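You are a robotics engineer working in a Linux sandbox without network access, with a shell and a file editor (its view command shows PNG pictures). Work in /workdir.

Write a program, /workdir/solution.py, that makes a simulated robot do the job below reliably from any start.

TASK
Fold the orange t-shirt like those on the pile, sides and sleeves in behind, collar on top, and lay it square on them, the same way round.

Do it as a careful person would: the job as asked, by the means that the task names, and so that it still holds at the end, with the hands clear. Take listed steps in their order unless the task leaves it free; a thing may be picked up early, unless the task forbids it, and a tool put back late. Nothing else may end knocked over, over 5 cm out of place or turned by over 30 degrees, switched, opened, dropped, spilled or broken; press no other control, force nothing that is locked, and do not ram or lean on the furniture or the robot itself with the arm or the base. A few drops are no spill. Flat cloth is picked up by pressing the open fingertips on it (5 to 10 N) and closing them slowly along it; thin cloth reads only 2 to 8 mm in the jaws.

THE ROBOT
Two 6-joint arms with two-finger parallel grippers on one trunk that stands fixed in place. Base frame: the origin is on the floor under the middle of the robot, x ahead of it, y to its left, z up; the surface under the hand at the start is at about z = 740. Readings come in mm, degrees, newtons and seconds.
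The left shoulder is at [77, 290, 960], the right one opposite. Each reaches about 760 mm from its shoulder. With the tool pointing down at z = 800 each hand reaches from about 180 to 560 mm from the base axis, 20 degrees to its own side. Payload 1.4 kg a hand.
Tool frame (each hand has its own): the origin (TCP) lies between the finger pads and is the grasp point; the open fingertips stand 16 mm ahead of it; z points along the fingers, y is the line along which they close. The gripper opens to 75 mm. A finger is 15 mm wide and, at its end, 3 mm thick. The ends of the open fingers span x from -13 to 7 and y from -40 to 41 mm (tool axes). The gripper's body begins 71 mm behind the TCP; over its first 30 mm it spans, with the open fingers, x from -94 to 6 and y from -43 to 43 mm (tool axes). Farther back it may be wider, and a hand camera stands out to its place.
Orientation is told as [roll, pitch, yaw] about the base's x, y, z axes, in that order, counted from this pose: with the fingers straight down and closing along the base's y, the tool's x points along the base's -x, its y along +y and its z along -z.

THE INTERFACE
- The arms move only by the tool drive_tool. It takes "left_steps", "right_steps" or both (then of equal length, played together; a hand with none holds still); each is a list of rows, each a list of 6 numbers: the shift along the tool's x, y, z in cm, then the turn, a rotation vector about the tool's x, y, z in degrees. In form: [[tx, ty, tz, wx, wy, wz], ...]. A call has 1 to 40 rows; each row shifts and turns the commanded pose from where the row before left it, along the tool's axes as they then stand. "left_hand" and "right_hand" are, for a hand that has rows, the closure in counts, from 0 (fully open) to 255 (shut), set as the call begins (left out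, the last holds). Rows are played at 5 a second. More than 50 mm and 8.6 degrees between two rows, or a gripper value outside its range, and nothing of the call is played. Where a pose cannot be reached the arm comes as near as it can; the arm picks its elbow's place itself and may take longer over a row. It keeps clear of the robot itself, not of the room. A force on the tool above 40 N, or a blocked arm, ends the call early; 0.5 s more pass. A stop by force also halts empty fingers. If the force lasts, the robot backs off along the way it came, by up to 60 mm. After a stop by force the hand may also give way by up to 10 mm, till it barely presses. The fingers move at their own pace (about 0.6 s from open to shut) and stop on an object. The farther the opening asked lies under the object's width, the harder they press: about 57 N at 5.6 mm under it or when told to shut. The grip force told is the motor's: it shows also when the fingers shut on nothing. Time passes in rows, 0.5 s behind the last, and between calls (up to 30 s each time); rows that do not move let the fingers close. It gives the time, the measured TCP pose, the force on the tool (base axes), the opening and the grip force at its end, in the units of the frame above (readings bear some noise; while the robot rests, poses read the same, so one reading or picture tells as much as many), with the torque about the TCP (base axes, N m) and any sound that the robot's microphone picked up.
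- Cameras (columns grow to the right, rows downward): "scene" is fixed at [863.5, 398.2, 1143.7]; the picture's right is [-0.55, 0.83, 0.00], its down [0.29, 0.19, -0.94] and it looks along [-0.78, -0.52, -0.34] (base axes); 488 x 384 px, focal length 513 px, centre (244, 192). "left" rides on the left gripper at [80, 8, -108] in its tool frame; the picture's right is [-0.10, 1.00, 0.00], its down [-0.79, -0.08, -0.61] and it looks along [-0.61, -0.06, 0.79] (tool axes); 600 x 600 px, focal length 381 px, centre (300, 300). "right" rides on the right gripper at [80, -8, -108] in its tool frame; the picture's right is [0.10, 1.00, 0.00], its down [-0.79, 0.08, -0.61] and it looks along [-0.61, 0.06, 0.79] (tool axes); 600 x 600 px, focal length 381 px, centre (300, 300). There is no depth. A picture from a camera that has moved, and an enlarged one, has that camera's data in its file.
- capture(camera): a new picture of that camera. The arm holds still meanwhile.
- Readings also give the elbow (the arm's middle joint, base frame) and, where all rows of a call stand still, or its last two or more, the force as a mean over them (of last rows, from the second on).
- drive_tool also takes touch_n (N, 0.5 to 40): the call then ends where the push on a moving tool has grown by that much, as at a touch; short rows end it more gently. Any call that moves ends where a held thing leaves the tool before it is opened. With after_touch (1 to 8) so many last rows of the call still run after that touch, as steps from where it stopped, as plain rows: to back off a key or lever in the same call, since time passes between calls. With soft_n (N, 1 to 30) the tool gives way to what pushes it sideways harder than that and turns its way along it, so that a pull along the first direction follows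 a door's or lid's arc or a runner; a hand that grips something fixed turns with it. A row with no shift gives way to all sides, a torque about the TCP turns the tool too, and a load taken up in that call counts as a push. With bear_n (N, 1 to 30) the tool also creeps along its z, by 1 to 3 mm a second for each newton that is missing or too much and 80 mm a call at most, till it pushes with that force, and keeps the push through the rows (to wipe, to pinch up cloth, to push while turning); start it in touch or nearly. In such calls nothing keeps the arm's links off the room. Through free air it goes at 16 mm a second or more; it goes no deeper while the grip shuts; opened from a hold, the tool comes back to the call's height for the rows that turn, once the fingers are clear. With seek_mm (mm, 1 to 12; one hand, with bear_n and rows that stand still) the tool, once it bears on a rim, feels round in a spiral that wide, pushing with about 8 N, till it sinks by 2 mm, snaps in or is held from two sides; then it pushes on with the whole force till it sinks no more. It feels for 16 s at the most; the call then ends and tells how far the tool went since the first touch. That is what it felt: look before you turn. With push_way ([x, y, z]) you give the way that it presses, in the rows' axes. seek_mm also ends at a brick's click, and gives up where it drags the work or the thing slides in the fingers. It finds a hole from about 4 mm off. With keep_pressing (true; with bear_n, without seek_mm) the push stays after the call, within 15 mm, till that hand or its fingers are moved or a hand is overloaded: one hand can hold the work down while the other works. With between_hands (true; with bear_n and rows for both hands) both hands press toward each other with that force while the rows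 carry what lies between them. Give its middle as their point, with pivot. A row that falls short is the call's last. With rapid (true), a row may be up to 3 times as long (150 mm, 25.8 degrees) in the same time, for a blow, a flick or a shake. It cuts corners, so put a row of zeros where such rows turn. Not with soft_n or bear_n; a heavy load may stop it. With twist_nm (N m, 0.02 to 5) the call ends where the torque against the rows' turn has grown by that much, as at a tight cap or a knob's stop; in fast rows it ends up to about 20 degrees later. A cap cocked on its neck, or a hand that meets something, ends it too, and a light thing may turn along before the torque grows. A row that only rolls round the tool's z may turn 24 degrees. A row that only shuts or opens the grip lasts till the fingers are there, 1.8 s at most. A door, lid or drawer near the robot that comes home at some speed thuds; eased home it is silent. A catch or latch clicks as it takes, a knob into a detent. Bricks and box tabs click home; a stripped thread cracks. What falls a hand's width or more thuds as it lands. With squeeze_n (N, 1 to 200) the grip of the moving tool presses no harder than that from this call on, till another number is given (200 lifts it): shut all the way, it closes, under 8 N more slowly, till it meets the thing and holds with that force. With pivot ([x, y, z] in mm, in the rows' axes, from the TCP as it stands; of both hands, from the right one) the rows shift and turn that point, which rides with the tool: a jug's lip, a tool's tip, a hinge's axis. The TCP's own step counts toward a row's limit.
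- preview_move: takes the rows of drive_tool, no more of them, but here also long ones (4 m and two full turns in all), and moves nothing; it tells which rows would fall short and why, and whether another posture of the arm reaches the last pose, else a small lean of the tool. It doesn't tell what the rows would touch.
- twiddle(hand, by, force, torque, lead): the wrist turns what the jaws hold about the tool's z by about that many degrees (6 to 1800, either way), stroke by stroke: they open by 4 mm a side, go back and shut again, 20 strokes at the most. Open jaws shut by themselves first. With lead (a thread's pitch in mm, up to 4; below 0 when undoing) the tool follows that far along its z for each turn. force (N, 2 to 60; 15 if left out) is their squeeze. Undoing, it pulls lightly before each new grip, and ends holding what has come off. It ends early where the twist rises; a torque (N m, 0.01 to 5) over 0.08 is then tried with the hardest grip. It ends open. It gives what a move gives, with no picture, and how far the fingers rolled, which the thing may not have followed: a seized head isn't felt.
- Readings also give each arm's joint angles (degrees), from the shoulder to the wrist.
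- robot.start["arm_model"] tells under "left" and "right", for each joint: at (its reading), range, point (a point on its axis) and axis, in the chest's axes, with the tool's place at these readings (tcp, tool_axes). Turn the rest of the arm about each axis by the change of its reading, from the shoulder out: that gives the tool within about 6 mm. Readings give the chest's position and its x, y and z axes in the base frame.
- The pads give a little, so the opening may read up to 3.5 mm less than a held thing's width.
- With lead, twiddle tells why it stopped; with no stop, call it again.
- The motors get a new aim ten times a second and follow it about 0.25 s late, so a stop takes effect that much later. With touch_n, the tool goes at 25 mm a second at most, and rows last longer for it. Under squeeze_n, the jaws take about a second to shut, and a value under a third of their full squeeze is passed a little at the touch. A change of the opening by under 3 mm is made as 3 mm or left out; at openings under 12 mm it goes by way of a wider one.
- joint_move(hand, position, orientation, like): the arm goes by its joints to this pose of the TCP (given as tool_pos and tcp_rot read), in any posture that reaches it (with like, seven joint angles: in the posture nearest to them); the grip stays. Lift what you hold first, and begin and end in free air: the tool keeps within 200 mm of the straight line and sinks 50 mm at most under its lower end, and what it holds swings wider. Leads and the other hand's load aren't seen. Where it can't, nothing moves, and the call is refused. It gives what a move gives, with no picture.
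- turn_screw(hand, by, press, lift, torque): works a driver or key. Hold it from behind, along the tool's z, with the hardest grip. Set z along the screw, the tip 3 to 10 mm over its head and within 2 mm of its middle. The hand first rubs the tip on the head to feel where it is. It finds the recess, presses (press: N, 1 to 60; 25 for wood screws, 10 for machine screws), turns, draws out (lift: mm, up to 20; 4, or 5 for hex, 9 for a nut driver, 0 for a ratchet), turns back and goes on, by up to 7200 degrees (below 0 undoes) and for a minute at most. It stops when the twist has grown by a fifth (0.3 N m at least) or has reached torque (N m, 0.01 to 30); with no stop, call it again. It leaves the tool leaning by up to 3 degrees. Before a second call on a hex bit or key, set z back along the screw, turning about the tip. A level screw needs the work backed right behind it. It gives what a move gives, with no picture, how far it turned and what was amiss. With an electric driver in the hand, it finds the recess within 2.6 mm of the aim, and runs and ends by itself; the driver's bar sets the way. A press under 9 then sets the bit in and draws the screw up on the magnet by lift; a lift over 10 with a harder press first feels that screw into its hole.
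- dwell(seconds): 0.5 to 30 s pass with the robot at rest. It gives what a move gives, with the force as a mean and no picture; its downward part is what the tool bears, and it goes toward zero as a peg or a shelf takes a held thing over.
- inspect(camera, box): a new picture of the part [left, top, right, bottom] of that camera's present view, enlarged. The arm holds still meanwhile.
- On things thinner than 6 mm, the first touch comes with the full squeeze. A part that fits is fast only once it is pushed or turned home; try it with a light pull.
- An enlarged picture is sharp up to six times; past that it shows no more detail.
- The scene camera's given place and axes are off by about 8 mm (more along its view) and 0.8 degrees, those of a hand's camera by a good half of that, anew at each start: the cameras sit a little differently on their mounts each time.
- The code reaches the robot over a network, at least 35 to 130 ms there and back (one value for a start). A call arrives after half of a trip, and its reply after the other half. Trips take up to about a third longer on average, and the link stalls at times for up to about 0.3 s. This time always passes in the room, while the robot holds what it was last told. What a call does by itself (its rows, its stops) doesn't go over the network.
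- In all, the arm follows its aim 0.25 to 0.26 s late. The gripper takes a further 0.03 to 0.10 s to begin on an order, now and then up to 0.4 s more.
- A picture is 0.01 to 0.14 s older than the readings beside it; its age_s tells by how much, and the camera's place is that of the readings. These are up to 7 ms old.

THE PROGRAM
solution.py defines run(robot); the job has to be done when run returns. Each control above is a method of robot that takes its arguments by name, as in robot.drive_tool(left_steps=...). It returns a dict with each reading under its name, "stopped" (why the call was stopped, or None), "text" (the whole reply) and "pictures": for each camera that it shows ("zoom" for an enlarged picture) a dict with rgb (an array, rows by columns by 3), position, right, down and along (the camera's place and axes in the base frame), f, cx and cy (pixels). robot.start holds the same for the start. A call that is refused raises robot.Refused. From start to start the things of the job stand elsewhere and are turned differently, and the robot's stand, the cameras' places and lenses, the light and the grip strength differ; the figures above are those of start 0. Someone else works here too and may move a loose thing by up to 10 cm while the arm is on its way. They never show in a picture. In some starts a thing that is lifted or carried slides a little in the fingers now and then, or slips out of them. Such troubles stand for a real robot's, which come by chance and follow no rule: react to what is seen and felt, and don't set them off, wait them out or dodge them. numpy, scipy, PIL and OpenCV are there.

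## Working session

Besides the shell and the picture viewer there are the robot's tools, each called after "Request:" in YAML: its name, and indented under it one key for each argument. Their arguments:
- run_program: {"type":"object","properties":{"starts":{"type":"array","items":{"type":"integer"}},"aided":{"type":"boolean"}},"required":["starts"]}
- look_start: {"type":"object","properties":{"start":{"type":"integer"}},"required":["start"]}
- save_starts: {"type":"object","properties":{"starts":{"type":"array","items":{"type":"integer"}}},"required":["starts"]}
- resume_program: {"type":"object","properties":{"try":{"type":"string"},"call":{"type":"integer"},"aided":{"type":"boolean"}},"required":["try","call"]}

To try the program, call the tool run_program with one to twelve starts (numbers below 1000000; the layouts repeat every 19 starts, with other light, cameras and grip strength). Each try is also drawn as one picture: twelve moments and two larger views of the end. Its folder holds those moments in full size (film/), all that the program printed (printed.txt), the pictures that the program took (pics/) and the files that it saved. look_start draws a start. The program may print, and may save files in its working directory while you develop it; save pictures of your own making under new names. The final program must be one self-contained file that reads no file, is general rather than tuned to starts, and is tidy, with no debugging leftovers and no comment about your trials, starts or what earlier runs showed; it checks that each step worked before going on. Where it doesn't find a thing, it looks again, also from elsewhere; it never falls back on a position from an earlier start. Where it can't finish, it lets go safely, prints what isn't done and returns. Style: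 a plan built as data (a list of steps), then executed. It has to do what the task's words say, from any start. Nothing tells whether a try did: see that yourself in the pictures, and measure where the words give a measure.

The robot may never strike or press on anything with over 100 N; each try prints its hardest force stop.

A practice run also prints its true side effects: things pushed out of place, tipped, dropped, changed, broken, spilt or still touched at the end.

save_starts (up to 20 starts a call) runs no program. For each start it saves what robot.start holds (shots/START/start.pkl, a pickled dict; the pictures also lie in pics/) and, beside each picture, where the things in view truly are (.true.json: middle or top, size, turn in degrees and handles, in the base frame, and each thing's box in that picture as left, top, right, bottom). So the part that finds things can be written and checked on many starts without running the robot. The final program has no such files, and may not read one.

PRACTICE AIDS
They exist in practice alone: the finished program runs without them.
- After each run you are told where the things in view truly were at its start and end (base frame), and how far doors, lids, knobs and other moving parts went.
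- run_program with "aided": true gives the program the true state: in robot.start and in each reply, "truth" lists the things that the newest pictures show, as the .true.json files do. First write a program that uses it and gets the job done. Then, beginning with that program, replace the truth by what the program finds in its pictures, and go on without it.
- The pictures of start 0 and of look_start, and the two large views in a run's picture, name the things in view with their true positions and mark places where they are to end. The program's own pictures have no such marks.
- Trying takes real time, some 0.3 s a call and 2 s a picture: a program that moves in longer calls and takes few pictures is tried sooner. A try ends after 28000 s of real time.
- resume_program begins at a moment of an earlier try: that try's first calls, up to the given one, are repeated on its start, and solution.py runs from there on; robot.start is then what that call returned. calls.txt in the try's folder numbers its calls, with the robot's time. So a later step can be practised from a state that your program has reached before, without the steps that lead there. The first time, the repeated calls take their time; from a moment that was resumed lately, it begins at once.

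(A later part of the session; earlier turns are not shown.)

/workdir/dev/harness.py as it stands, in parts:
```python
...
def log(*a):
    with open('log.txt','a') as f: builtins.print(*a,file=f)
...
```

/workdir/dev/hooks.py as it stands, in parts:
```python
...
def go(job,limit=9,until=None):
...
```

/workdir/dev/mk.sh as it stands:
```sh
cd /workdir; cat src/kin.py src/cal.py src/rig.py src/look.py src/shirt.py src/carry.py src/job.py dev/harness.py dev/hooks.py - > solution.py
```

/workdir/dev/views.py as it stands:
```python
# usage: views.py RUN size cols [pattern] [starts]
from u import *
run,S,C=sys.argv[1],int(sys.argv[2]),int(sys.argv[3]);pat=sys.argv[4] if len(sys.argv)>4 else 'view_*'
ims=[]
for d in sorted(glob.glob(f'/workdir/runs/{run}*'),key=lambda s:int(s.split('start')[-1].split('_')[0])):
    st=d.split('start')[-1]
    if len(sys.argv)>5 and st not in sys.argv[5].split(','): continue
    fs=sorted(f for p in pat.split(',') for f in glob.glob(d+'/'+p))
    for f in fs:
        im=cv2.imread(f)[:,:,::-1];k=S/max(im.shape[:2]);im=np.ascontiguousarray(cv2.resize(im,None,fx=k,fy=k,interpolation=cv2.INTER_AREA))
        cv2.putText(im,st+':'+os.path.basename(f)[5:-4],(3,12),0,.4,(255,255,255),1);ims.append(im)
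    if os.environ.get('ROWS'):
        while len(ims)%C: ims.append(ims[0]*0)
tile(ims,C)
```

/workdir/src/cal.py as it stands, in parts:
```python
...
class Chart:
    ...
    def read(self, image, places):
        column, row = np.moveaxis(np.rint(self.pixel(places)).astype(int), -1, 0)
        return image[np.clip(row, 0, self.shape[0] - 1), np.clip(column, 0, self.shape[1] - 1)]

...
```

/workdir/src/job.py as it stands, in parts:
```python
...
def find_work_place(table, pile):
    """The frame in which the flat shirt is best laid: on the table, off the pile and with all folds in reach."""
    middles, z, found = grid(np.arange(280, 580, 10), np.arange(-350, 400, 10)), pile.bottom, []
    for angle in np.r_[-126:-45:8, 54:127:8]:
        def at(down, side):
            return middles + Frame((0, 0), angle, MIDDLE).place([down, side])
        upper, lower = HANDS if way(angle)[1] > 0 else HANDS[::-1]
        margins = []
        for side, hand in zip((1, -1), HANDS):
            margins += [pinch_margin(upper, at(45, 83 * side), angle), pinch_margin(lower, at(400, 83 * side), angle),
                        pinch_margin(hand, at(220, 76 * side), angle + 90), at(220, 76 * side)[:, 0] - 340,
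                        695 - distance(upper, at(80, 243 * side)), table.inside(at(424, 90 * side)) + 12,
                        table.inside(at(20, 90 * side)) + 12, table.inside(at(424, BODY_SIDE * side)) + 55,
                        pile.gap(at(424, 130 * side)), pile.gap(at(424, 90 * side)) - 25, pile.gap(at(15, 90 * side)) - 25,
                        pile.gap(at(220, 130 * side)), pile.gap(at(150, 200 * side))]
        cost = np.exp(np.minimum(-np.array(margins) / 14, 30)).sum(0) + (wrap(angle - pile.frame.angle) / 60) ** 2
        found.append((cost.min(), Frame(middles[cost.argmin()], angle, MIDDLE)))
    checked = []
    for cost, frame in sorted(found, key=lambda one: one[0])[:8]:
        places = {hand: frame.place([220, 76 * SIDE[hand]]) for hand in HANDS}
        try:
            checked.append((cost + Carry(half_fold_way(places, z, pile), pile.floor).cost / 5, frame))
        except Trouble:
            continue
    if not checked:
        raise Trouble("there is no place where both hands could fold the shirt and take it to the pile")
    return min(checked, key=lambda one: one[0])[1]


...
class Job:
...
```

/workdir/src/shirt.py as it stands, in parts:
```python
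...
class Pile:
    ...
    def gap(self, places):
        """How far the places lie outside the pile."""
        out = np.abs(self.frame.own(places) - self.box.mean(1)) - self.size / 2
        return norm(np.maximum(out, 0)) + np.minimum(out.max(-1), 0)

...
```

```bash
cd /workdir; python3 - <<'E'
s=open('src/job.py').read()
s=s.replace("pile.gap(at(220, 130 * side)), pile.gap(at(150, 200 * side))]","pile.gap(at(280, 130 * side)), pile.gap(at(150, 200 * side)), pile.gap(at(212 + 80 * side, 0)) - 90]")
open('src/job.py','w').write(s)
E
sh dev/mk.sh <<'E'
def run(robot):
    go(Job(robot),6)
E
python3 dev/fake.py
cat > dev/sum.sh <<'E'
# usage: sum.sh RUN  -> short log of each try
cd /workdir; for d in $(ls -d runs/$1* | sort -t t -k3 -n); do echo "=== $d"; grep -h "${2:-^LOOK\|^PILE\|^TROUBLE\|^PICKED\|^FINAL}" $d/log.txt | cut -c1-${W:-170}; done
E
```

```text
0 [440. 110.] 70.0 4.1 x1 3.0 1 | x-1 2.5 1 | lay 19.9 2 | L3 9.2 1 | 
2 [440. 150.] 86.0 3.8 x1 3.5 1 | x-1 2.4 1 | lay 21.0 2 | L3 10.7 1 | 
3 [440. 130.] 62.0 4.4 x1 2.6 1 | x-1 2.5 1 | lay 18.2 2 | L3 10.3 1 | 
6 [430. 160.] 70.0 4.1 x1 2.7 1 | x-1 2.2 1 | lay 19.5 2 | L3 9.1 1 | 
9 [450. 100.] 78.0 3.8 x1 3.4 1 | x-1 2.6 1 | lay 20.2 2 | L3 9.5 1 | 
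10 [440. 110.] 70.0 3.6 x1 3.0 1 | x-1 2.5 1 | lay 18.7 2 | L3 9.2 1 | 
16 [450. 120.] 78.0 3.2 x1 3.3 1 | x-1 2.6 1 | lay 20.0 2 | L3 10.6 1 | 
1 [460. 140.] 86.0 3.3 x1 3.6 1 | x-1 2.7 1 | lay 31.7 2 | L3 9.7 1 | 
17 [450.  90.] 86.0 3.6 x1 3.7 1 | x-1 2.5 1 | lay 25.3 2 | L3 9.8 1 | 
15 [400. 230.] 94.0 2.6 x1 3.4 1 | x-1 2.6 1 | lay 52.2 2 | L3 10.1 1 | 
11 there is no place where both hands could fold the shirt and take it to the pile
```

Request:
run_program:
  starts: [0,2,6,9]
  aided: true

```text
start 0: the program ran to its end; ended at 168 s after 80 calls; force stops 0; side effects: none; picture: runs/023_start0/film.png
truly, at the start (base frame, mm): orange t-shirt middle [498.0, 46.0, 766.0], its own corners (two of the hem, then the upper outer ends) [[516.0, 40.0, 741.0], [480.0, 96.0, 741.0], [457.0, 132.0, 745.0], [565.0, -26.0, 741.0]], the middle of its top edge [494.0, 161.0, 741.0], 24% lying open; folded orange t-shirt middle [463.0, -353.0, 771.0], turned -89.0 degrees; folded orange t-shirt middle [461.0, -350.0, 750.0], turned -91.0 degrees
truly, at the end (base frame, mm): orange t-shirt middle [518.0, 78.0, 749.0], its own corners (two of the hem, then the upper outer ends) [[682.0, 197.0, 751.0], [655.0, -51.0, 763.0], [438.0, -36.0, 743.0], [390.0, 255.0, 747.0]], the middle of its top edge [327.0, 47.0, 747.0], 67% lying open; folded orange t-shirt middle [463.0, -353.0, 771.0], turned -89.0 degrees; folded orange t-shirt middle [461.0, -350.0, 750.0], turned -91.0 degrees

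start 2: the program ran to its end; ended at 185 s after 86 calls; force stops 0; side effects: none; picture: runs/023_start2/film.png
truly, at the start (base frame, mm): orange t-shirt middle [483.0, 260.0, 766.0], its own corners (two of the hem, then the upper outer ends) [[502.0, 256.0, 741.0], [461.0, 308.0, 741.0], [434.0, 341.0, 745.0], [559.0, 196.0, 741.0]], the middle of its top edge [467.0, 374.0, 741.0], 24% lying open; folded orange t-shirt middle [513.0, -203.0, 771.0], turned -89.0 degrees; folded orange t-shirt middle [511.0, -200.0, 750.0], turned -91.0 degrees
truly, at the end (base frame, mm): orange t-shirt middle [602.0, 172.0, 747.0], its own corners (two of the hem, then the upper outer ends) [[432.0, 319.0, 742.0], [412.0, 23.0, 742.0], [671.0, -48.0, 755.0], [670.0, 386.0, 741.0]], the middle of its top edge [574.0, 160.0, 746.0], 63% lying open

start 6: the program ran to its end; ended at 166 s after 91 calls; force stops 0; side effects: none; picture: runs/023_start6/film.png
truly, at the start (base frame, mm): orange t-shirt middle [530.0, 174.0, 766.0], its own corners (two of the hem, then the upper outer ends) [[546.0, 164.0, 741.0], [524.0, 227.0, 741.0], [510.0, 266.0, 745.0], [580.0, 88.0, 741.0]], the middle of its top edge [553.0, 286.0, 741.0], 24% lying open; folded orange t-shirt middle [463.0, -203.0, 771.0], turned -89.0 degrees; folded orange t-shirt middle [461.0, -200.0, 750.0], turned -91.0 degrees
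truly, at the end (base frame, mm): orange t-shirt middle [647.0, 188.0, 754.0], its own corners (two of the hem, then the upper outer ends) [[626.0, -6.0, 742.0], [603.0, 18.0, 747.0], [535.0, 240.0, 752.0], [531.0, 233.0, 741.0]], the middle of its top edge [662.0, 408.0, 743.0], 34% lying open; folded orange t-shirt middle [463.0, -203.0, 771.0], turned -89.0 degrees; folded orange t-shirt middle [461.0, -200.0, 750.0], turned -91.0 degrees

start 9: the program ran to its end; ended at 168 s after 80 calls; force stops 0; side effects: none; picture: runs/023_start9/film.png
truly, at the start (base frame, mm): orange t-shirt middle [473.0, 46.0, 766.0], its own corners (two of the hem, then the upper outer ends) [[488.0, 35.0, 741.0], [473.0, 100.0, 741.0], [462.0, 141.0, 745.0], [515.0, -43.0, 741.0]], the middle of its top edge [506.0, 156.0, 741.0], 24% lying open; folded orange t-shirt middle [513.0, -303.0, 771.0], turned -89.0 degrees; folded orange t-shirt middle [511.0, -300.0, 750.0], turned -91.0 degrees
truly, at the end (base frame, mm): orange t-shirt middle [625.0, 131.0, 752.0], its own corners (two of the hem, then the upper outer ends) [[578.0, 57.0, 745.0], [681.0, -114.0, 742.0], [471.0, 60.0, 745.0], [642.0, 261.0, 807.0]], the middle of its top edge [570.0, 252.0, 748.0], 46% lying open
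```

```bash
cd /workdir; sh dev/sum.sh 023; cd dev; ROWS=1 python3 views.py 023 280 7
```

```text
=== runs/023_start0
LOOK 15 mid [361.3  70.8] 47 fit 239 print 0.22 area 35363.0 open 0.24 top 813.0 [] []
PILE [ 468.6 -340.2] 2.5 [  2.  224.  -92.7  92.7] 775.3 table 739.7 WORK [440. 110.] 70.0
PICKED [3.3, 2.8]
LOOK 28 mid [576.8 166.7] 6 fit 475 print 0.17 area 88698.0 open 0.59 top 781.0 ['ends'] []
TROUBLE the left hand holds no cloth
LOOK 38 mid [573.8 167.3] 6 fit 463 print 0.14 area 89005.0 open 0.6 top 776.0 ['ends'] []
PICKED [2.0, 3.6]
LOOK 53 mid [676.9 131.4] 71 fit 570 print 0.17 area 89016.0 open 0.58 top 777.0 ['ends'] []
PICKED [2.8, 2.2]
LOOK 64 mid [501.3 101.4] 63 fit 859 print 0.7 area 131211.0 open 0.87 top 770.0 ['side 1'] [] 
PICKED [1.9, 4.0]
LOOK 80 mid [535.   65.7] -173 fit 435 print 0.22 area 102392.0 open 0.67 top 776.0 ['hem'] []
=== runs/023_start2
LOOK 15 mid [397.4 162.9] -4 fit 238 print 0.23 area 35131.0 open 0.24 top 813.0 [] []
PILE [ 496.8 -217.8] -2.0 [  1.  225.5 -92.3  90.7] 774.0 table 738.5 WORK [440. 140.] 86.0
PICKED [4.4, 2.5]
LOOK 32 mid [590.4  83.6] 136 fit 478 print 0.18 area 94298.0 open 0.61 top 779.0 ['ends'] []
PICKED [7.6, 3.1]
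LOOK 45 mid [617.8 136.7] 0 fit 625 print 0.19 area 98563.0 open 0.65 top 773.0 ['ends'] []
PICKED [3.4, 2.5]
LOOK 59 mid [454.1 103.4] 93 fit 503 print 0.25 area 91288.0 open 0.59 top 781.0 ['side 1'] []
PICKED [8.2, 2.7]
LOOK 73 mid [613.7 188.6] 146 fit 496 print 0.14 area 85065.0 open 0.56 top 774.0 ['ends'] []
PICKED [6.5, 2.5]
LOOK 86 mid [643.9 135. ] -5 fit 611 print 0.22 area 95951.0 open 0.63 top 773.0 ['ends'] []
=== runs/023_start6
LOOK 15 mid [443.3 267.9] 94 fit 232 print 0.25 area 35700.0 open 0.24 top 813.0 [] []
PILE [ 449.1 -203. ] 2.0 [  0.5 225.5 -93.3  95.7] 773.5 table 739.7 WORK [430. 160.] 70.0
PICKED [2.6, 2.0]
LOOK 29 mid [513.4 184.8] 176 fit 744 print 0.47 area 120902.0 open 0.77 top 780.0 ['ends'] []
PICKED [2.3, 2.9]
LOOK 43 mid [658.3 177.6] 74 fit 399 print 0.13 area 93421.0 open 0.61 top 785.0 ['ends'] []
PICKED [2.3, 2.0]
LOOK 58 mid [642.2 171.6] -136 fit 301 print 0.16 area 59206.0 open 0.4 top 787.0 ['ends'] []
PICKED [2.9, 2.6]
LOOK 75 mid [652.9 131.2] -132 fit 251 print 0.15 area 51590.0 open 0.35 top 785.0 ['ends'] []
PICKED [3.2, 2.6]
LOOK 91 mid [739.8 166.7] -42 fit 265 print 0.15 area 51589.0 open 0.34 top 785.0 ['ends'] []
=== runs/023_start9
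LOOK 15 mid [388.2 146.6] 90 fit 233 print 0.2 area 34557.0 open 0.24 top 813.0 [] []
PILE [ 495.8 -304.3] 2.0 [  3.5 226.5 -92.   92.3] 775.2 table 740.4 WORK [450. 100.] 78.0
PICKED [2.0, 3.2]
LOOK 29 mid [523.4 128. ] 27 fit 543 print 0.25 area 115084.0 open 0.75 top 779.0 ['ends'] []
PICKED [2.3, 2.9]
LOOK 40 mid [420.1  45.5] 70 fit 147 print 0.8 area 94680.0 open 0.65 top 781.0 ['side 1'] [] 
PICKED [2.3, 2.9]
LOOK 51 mid [552.4  33.8] -14 fit 387 print 0.23 area 90669.0 open 0.6 top 801.0 ['side 1'] []
PICKED [3.0, 4.0]
LOOK 66 mid [685.6 115.6] 140 fit 382 print 0.1 area 66755.0 open 0.45 top 809.0 ['ends'] []
PICKED [2.9, 3.2]
LOOK 80 mid [690.2  95.5] 131 fit 390 print 0.25 area 70134.0 open 0.46 top 807.0 ['ends'] []
```

View /workdir/pics/a.png

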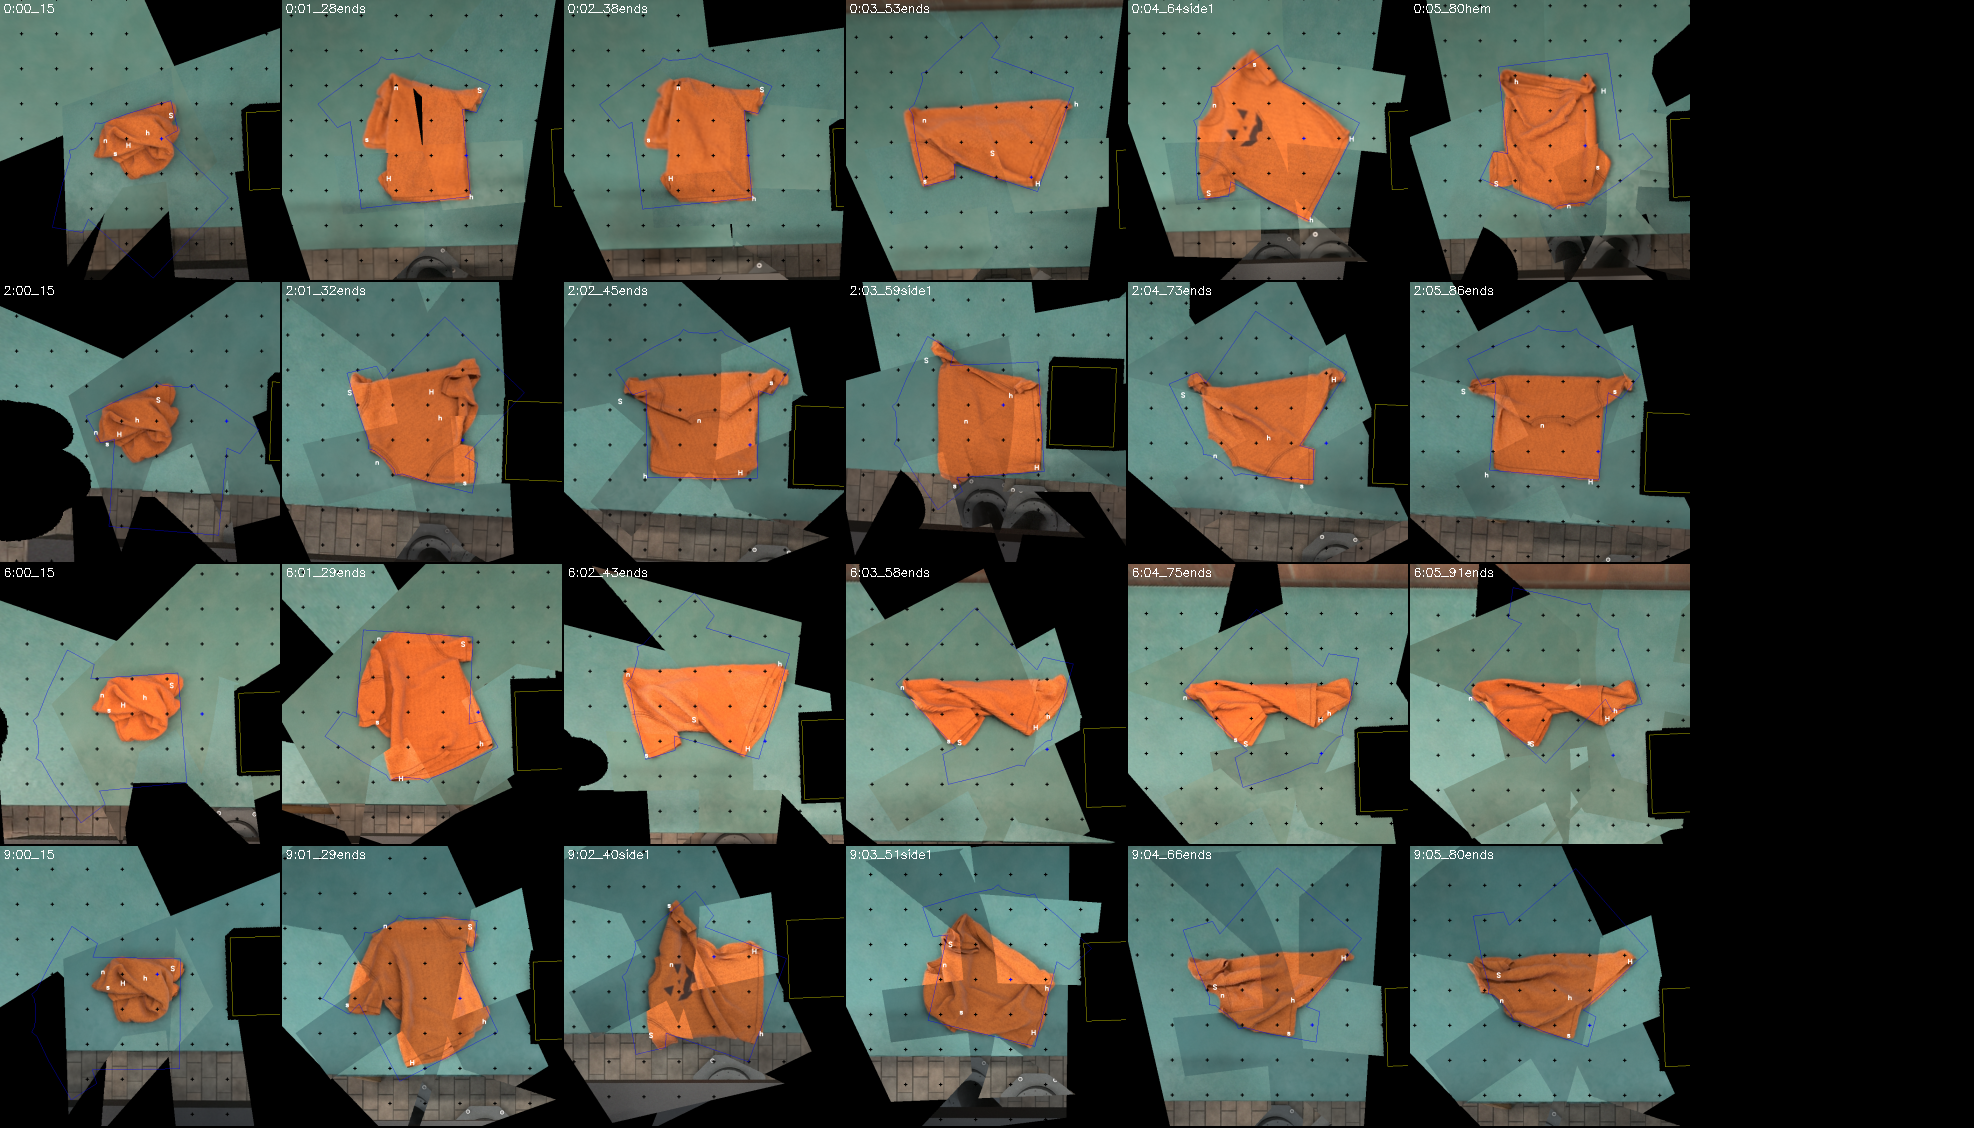

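```bash
cd /workdir; wc -l src/*.py dev/*.py dev/*.sh; cat src/job.py
```

```text
   279 src/cal.py
   139 src/carry.py
   331 src/job.py
   178 src/kin.py
   101 src/look.py
   216 src/rig.py
   212 src/shirt.py
    79 dev/arm0.py
    46 dev/cal1.py
    56 dev/cal2.py
    10 dev/dry.py
    18 dev/e2.py
    19 dev/e3.py
    42 dev/e4.py
    18 dev/e5.py
    21 dev/fake.py
    40 dev/harness.py
    78 dev/hooks.py
    98 dev/kin_old.py
    28 dev/reach.py
    27 dev/reach2.py
   239 dev/rig_old.py
    14 dev/sheet.py
    46 dev/sk0.py
   109 dev/sk1.py
   109 dev/sk1_v1.py
    12 dev/t1.py
    34 dev/t2.py
    17 dev/t3.py
    15 dev/t4.py
    18 dev/t5.py
    10 dev/t6.py
    15 dev/t7.py
    42 dev/tips.py
    20 dev/u.py
    14 dev/views.py
     2 dev/last.sh
     1 dev/mk.sh
     2 dev/sum.sh
  2755 total
# ---------------------------------------------------------------- the folds, as ways for the hands

SHIRT_LENGTH, BODY_SIDE, SLEEVE_SIDE = 424.0, 158.0, 248.0
FOLD_BULGE = 6.0                              # a fold comes to lie this far outside the line that was held


def by_hand(a, b):
    return dict(zip(HANDS, sorted((a, b), key=lambda place: -place[1])))


def moved(places, shift=0.0, stretch=0.0):
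    apart = unit(places["left"] - places["right"])
    return {hand: place + shift + SIDE[hand] * apart * stretch / 2 for hand, place in places.items()}


def side_fold_way(places, inward, z):
    """Lifts the fold line till the side hangs free, and brings it back so that the side goes under."""
    return [station(moved(places, inward * shift, stretch), z + height, care) for shift, height, stretch, care in
            ((0, 0, 0, 3), (40, 100, 30, 0.3), (150, 188, 50, 0.1), (145, 170, 50, 0.1), (70, 92, 50, 0.3), (-4, 12, 50, 2))]


def half_fold_way(places, z, pile):
    """Lifts the strip by its middle till both halves hang, and takes it to the pile."""
    return [station(places, z, 3), station(moved(places, 0, 10), z + 110, 0.4),
            station(moved(places, 0, 22), z + 255, 0.2)] + laying_way(norm(places["left"] - places["right"]) + 22, pile)[:1]


def laying_way(width, pile):
    """Sets the hanging collar down at the pile's collar and lays the rest toward its other end."""
    stations = []
    for down, height, care in ((15, 250, 0.1), (2, 212, 0.1), (85, 135, 0.2), (160, 62, 0.4), (200, 26, 0.8)):
        places = abreast(pile.frame.place([down, pile.box[1].mean()]), pile.frame.angle + 90, width)
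        stations.append(station({hand: within_reach(hand, place, pile.top + height, -pile.frame.up)
                                 for hand, place in places.items()}, pile.top + height, care))
    return stations


def reach_at(z):
    return np.interp(z, [750, 770, 790, 810, 850, 900, 1000, 1100, 1250], [660, 695, 700, 728, 760, 776, 776, 762, 705])


def within_reach(hand, place, z, back):
    """The place, drawn back along a direction as far as the hand's reach at that height asks for."""
    trail = place + np.outer(np.arange(0, 400, 2), back)
    return trail[np.maximum(distance(hand, trail), reach_at(z)).argmin()]


def clear_of_trunk(hand, place):
    """The place, moved ahead till what hangs from it misses the robot's trunk."""
    trail = place + np.outer(np.arange(0, 400, 2), [1, 0])
    return trail[((trunk_distance(at_height(trail, 860.0)) > 55) & (distance(hand, trail) > 180)).argmax()]


def find_work_place(table, pile):
    """The frame in which the flat shirt is best laid: on the table, off the pile and with all folds in reach."""
    middles, z, found = grid(np.arange(280, 580, 10), np.arange(-350, 400, 10)), pile.bottom, []
    for angle in np.r_[-126:-45:8, 54:127:8]:
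        def at(down, side):
            return middles + Frame((0, 0), angle, MIDDLE).place([down, side])
        upper, lower = HANDS if way(angle)[1] > 0 else HANDS[::-1]
        margins = []
        for side, hand in zip((1, -1), HANDS):
            margins += [pinch_margin(upper, at(45, 83 * side), angle), pinch_margin(lower, at(400, 83 * side), angle),
                        pinch_margin(hand, at(220, 76 * side), angle + 90), at(220, 76 * side)[:, 0] - 340,
                        695 - distance(upper, at(80, 243 * side)), table.inside(at(424, 90 * side)) + 12,
                        table.inside(at(20, 90 * side)) + 12, table.inside(at(424, BODY_SIDE * side)) + 55,
                        pile.gap(at(424, 130 * side)), pile.gap(at(424, 90 * side)) - 25, pile.gap(at(15, 90 * side)) - 25,
                        pile.gap(at(280, 130 * side)), pile.gap(at(150, 200 * side)), pile.gap(at(212 + 80 * side, 0)) - 90]
        cost = np.exp(np.minimum(-np.array(margins) / 14, 30)).sum(0) + (wrap(angle - pile.frame.angle) / 60) ** 2
        found.append((cost.min(), Frame(middles[cost.argmin()], angle, MIDDLE)))
    checked = []
    for cost, frame in sorted(found, key=lambda one: one[0])[:8]:
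        places = {hand: frame.place([220, 76 * SIDE[hand]]) for hand in HANDS}
        try:
            checked.append((cost + Carry(half_fold_way(places, z, pile), pile.floor).cost / 5, frame))
        except Trouble:
            continue
    if not checked:
        raise Trouble("there is no place where both hands could fold the shirt and take it to the pile")
    return min(checked, key=lambda one: one[0])[1]


# ---------------------------------------------------------------- the job

class Job:
    def __init__(self, robot):
        self.rig = Rig(robot)
        self.table = self.pile = self.work_place = self.shirt = None
        self.folded, self.holds_used, self.laid = [], [], False

    @property
    def z(self):
        return self.rig.table_z

    # ---- looking

    def survey(self):
        """Looks the table over, calibrates the hands on it and finds the pile and the shirt."""
        rig, shots = self.rig, []
        if not rig.calibration.shots:
            shots += [rig.shot_of(hand, rig.robot.start["pictures"][hand]) for hand in HANDS]
        rig.travel(dict.fromkeys(HANDS, OVERLOOK), FULL_OPENING)
        shots += [rig.shoot(hand) for hand in HANDS]
        for centre in ((430, 280), (430, -280)):
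            shots += look_at(rig, around(centre, 380))
        rig.calibration.refine()
        self.table = Table(shots, self.z)
        view = TopView(shots, TABLE_CHART, self.z + 35)
        masks = patches_of(view, self.table)
        if not masks:
            raise Trouble("there is no cloth to be seen")
        guess = max((Cloth(view, mask) for mask in masks[:4]), key=lambda cloth: cloth.print_score).middle
        close = look_at(rig, around(guess, 190))
        self.pile = Pile(close, guess, self.table, self.z)
        self.table = Table(shots + close, self.z)
        self.work_place = find_work_place(self.table, self.pile)
        self.look(self.shirt_in(shots, TABLE_CHART).middle, 200)

    def shirt_in(self, shots, chart):
        view = TopView(shots, chart, self.z + 6, self.pile.corners(9))
        masks = patches_of(view, self.table)
        if not masks:
            raise Trouble("the shirt is not to be seen")
        return Cloth(view, masks[0])

    def look(self, centre, radius):
        """Finds the shirt about that place, with more shots for as long as a part of its rim is out of sight."""
        shots, wanted, self.shirt = [], around(centre, radius), None
        for elsewhere in ((430, 300), (430, -300), (650, 0), None):
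            shots += look_at(self.rig, wanted)
            self.pile.follow(shots[-2:])
            try:
                rough = self.shirt_in(shots, TABLE_CHART)
            except Trouble:
                if elsewhere is None:
                    raise
                wanted = around(elsewhere, 380)
                continue
            self.shirt = self.shirt_in(shots, chart_around(rough.middle, 400))
            unseen = self.shirt.unseen_rim()
            unseen = unseen[(self.table.inside(unseen) > 12) & (self.pile.gap(unseen) > 45)]
            if len(unseen) < 3:
                return
            wanted = np.vstack([around(spot, 70)[::5] for spot in unseen[::len(unseen) // 6 + 1]])

    # ---- spreading the shirt out

    def band_is_flat(self):
        """Whether the middle band of the shirt, which will show in the end, lies flat with its front up."""
        shirt = self.shirt
        ends = np.array([shirt.ends(side) for side in (-68, -54, 0, 54, 68)])
        on_table = self.table.inside(shirt.frame.place([[SHIRT_LENGTH, side] for side in (-68, -54, 0, 54, 68)])) > 0
        return bool(shirt.front_up and np.all(np.abs(ends[:, 0] - [16, 3, 11, 3, 16]) < 14)
                    and np.all(np.abs(ends[on_table, 1] - SHIRT_LENGTH) < 20)
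                    and norm(shirt.frame.own(shirt.print_frame.place(PRINT_MIDDLE)) - PRINT_MIDDLE) < 20)

    def is_spread(self):
        return self.band_is_flat() and all(self.shirt.edge(side, down) > 112 or side in self.folded
                                           for side in (1, -1) for down in (80, 150, 250, 350))

    def side_hold(self, side, hands):
        """The outermost places at a side's sleeve and hem that these hands can pinch, in the shirt's axes."""
        points = self.shirt.inset(15)
        points = points[self.table.inside(points) > 12]
        down, out = (self.shirt.frame.own(points) * [1, side]).T
        picks = []
        for hand, region, merit in zip(hands, ((down > 15) & (down < 195), down > 385), (out - 0.6 * down, out + down)):
            fits = np.flatnonzero(region & (out > 45) & (pinch_margin(hand, points) > 0))
            if not len(fits):
                return None
            picks.append(fits[merit[fits].argmax()])
        return points[picks], np.c_[down, out][picks]

    def side_lay_ways(self, hands, points, own):
        """Hangs the shirt from one side and lays it out at the work place, away from the robot."""
        frame, z = self.work_place, self.z
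        side = np.sign(frame.left[0])
        onward = frame.left * side
        sleeve = np.clip((own[0, 1] - 130) / 100, 0, 1)
        own = own + [[0, 10 * sleeve], [12, 0]]
        own[0, 0] = own[1, 0] - max(340 * sleeve, own[1, 0] - own[0, 0] + 25 * (1 - sleeve))
        ends = dict(zip(hands, frame.place(own * [1, side])))
        picked = dict(zip(hands, points))
        for short in (0, 25, 60):
            stations = [station(picked, z), station({hand: within_reach(hand, picked[hand], z + 200, -way(outward(hand, picked[hand])))
                                                     for hand in hands}, z + 200)]
            for laid, lift in ((-SLEEVE_SIDE + 60, 105), (-SLEEVE_SIDE, 45), (-SLEEVE_SIDE, -10), (-150, -20), (-30, -8),
                               (own[:, 1].min(), 14), (own[:, 1].max(), 16)):
                hanging = dict(zip(hands, np.maximum(own[:, 1] - laid, 0)))
                stations.append(station({hand: clear_of_trunk(hand, ends[hand] - onward * (hanging[hand] + short)) for hand in hands},
                                        {hand: z + hanging[hand] + lift for hand in hands}))
            yield stations

    def lift_ways(self, points, width):
        """Takes two places of the shirt up till it hangs free, the hands side by side."""
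        middle = np.array([420.0, self.work_place.place(MIDDLE)[1]])
        for places in (by_hand(*points), dict(zip(HANDS, list(by_hand(*points).values())[::-1]))):
            if all(pinch_margin(hand, place) > -15 for hand, place in places.items()):
                yield [station(places, self.z), station(places, self.z + 150),
                       station(abreast(middle, 90, width), self.z + 470)]

    def holds(self):
        """Ways to take the shirt up, as (merit, name, ways, whether the hands still have to pull it taut)."""
        shirt, points = self.shirt, self.shirt.inset(15)
        points = points[self.table.inside(points) > 12]
        if shirt.fit > 520 or shirt.front_up:
            hands = HANDS if self.work_place.up[1] > 0 else HANDS[::-1]
            for side in (1, -1):
                hold = self.side_hold(side, hands)
                if hold is not None:
                    face_up = side * self.work_place.left[0] * (1 if shirt.front_up else -1) > 0
                    wide = hold[1][:, 1].min() > 112
                    yield 2 + 3 * wide + face_up, f"side {side}", self.side_lay_ways(hands, *hold), False
            down, out = shirt.frame.own(points).T
            for name, merit, region, slant in (("sleeves", 4.5, (down < 195) & (np.abs(out) > 185), -0.6),
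                                               ("hem", 4, (down > 385) & (np.abs(out) > 112), 1.0)):
                if (region & (out > 0)).any() and (region & (out < 0)).any():
                    pair = points[region][[(side * out + slant * down)[region].argmax() for side in (1, -1)]]
                    yield merit, name, self.lift_ways(pair, norm(pair[0] - pair[1])), True
        corners = cv2.approxPolyDP(cv2.convexHull(points.astype(np.float32)), 4, True)[:, 0].astype(float)
        pairs = sorted(itertools.combinations(corners, 2), key=lambda pair: -norm(pair[0] - pair[1]))
        yield 1, "ends", (stations for pair in pairs if norm(pair[0] - pair[1]) > 120
                          for stations in self.lift_ways(pair, norm(pair[0] - pair[1]))), True

    def pull_taut(self, stop):
        """Moves the hands apart till the cloth pulls on them, and gives the width at which it just hangs straight."""
        rig = self.rig
        widths = np.arange(stop[4], 640, 35)
        carry = Carry([np.r_[stop[:4], width, 0, 0] for width in widths], self.pile.floor, HANDS, rig.held(HANDS))
        for index, width in enumerate(widths):
            if index:
                carry.go_to(rig, index)
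            pull = (rig.force("right") - rig.force("left"))[:2] @ way(stop[3]) / 2
            if pull > 2.6:
                break
        return width - min(45, 9 * max(pull - 1.5, 0))

    def spread(self):
        """Takes the shirt up by the best two places that show and lays it out again."""
        self.folded, self.laid = [], False
        trouble = None
        for _, name, ways, slack in sorted(self.holds(), key=lambda hold: 2 * self.holds_used[-3:].count(hold[1]) - hold[0]):
            try:
                carry = first_carry(ways, self.pile.floor)
                break
            except Trouble as refusal:
                trouble = refusal
        else:
            raise trouble
        self.holds_used.append(name)
        carry.pick_up(self.rig, 36)
        middle = self.work_place.place(MIDDLE)
        if slack:
            carry.go_to(self.rig, -1)
            width, middle = self.pull_taut(carry.stations[-1]), np.array([470.0, middle[1]])
            carry = first_carry(([station(abreast(np.array([x - short, middle[1]]), 90, width), self.z + height) for x, height in
                                  ((400, 470), (290, 465), (290, 390), (400, 255), (540, 125), (675, 30))]
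                                 for short in (0, 25, 50, 80)), self.pile.floor, HANDS, self.rig.held(HANDS))
        carry.lay_down(self.rig, 30)
        self.look(middle, 330)

    # ---- folding

    def side_is_folded(self, side):
        edges = np.array([self.shirt.edge(side, down) for down in range(60, 390, 40)])
        return bool(np.all(np.abs(edges - self.pile.size[1] / 2) < 24))

    def sides_folded(self, count):
        return len(self.folded) >= count

    def fold_side(self):
        """Folds the next side, with its sleeve, in behind."""
        shirt, frame = self.shirt, self.shirt.frame
        side = -self.folded[0] if self.folded else -int(np.sign(frame.left[0]))
        width, points = self.pile.size[1], []
        for end, down, inset in ((0, 60, 22), (1, 380, -24)):
            out = side * ((width - shirt.edge(-side, down) if self.folded else width / 2) - FOLD_BULGE)
            points.append(frame.place([shirt.ends(out)[end] + inset, out]))
        carry = Carry(side_fold_way(by_hand(*points), -side * frame.left, self.z), self.pile.floor)
        carry.pick_up(self.rig, 44)
        folded, self.folded = self.folded + [side], []
        carry.lay_down(self.rig, 20)
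        self.look(frame.place(MIDDLE), 290)
        if all(self.side_is_folded(side) for side in folded):
            self.folded = folded

    def fold_and_lay(self):
        """Lifts the strip by its middle, so that the lower half goes behind, and lays it on the pile."""
        shirt, rig, pile = self.shirt, self.rig, self.pile
        down = (shirt.ends(0)[1] + 18) / 2
        places = {hand: shirt.frame.place([down, SIDE[hand] * (shirt.edge(SIDE[hand], down) - 14)]) for hand in HANDS}
        stations = half_fold_way(places, self.z, pile)
        carry = Carry(stations + laying_way(stations[-1][4], pile)[1:], pile.floor)
        carry.pick_up(rig, 52)
        carry.go_to(rig, 2)
        carry.go_to(rig, 3)
        carry.lay_down(rig)
        self.laid = True
        self.final = look_at(rig, around(pile.middle, 190))

    # ---- after trouble

    def draw_out(self, hand):
        """Lays what one hand holds out in a line across the work place."""
        rig, middle = self.rig, self.work_place.place(MIDDLE)
        place, onward = pose_of(hand, rig.joints(hand))[0], way(62 * SIDE[hand])
        stops = [(place[:2], place[2] - self.z + 10), (place[:2], 380), (middle - 230 * onward, 500),
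                 (middle - 230 * onward, 440), (middle, 220), (middle + 240 * onward, 30)]
        Carry([station({hand: clear_of_trunk(hand, within_reach(hand, spot, self.z + height, -way(outward(hand, spot))))},
                       self.z + height) for spot, height in stops], self.pile.floor, (hand,), rig.held((hand,))).lay_down(rig, 36)

    def let_go(self, hands):
        rig = self.rig
        rig.set_fingers(hands, 36, 2)
        lifted = {hand: shifted(hand, rig.joints(hand), 50 * UP) for hand in hands}
        if all(slack(joints) > 0 for joints in lifted.values()):
            rig.follow({hand: joints[None] for hand, joints in lifted.items()})

    def recover(self):
        """Puts down whatever the hands still hold, and looks again."""
        rig = self.rig
        holding = [hand for hand in HANDS[::-1] if holds_cloth(rig, hand) and rig.tip(hand)[2] > self.z + 40][:1]
        self.let_go([hand for hand in HANDS if hand not in holding])
        for hand in holding:
            self.folded = []
            rig.travel({OTHER[hand]: PARKED})
            self.draw_out(hand)
        if self.work_place:
            self.look(self.work_place.place(MIDDLE), 340)
```

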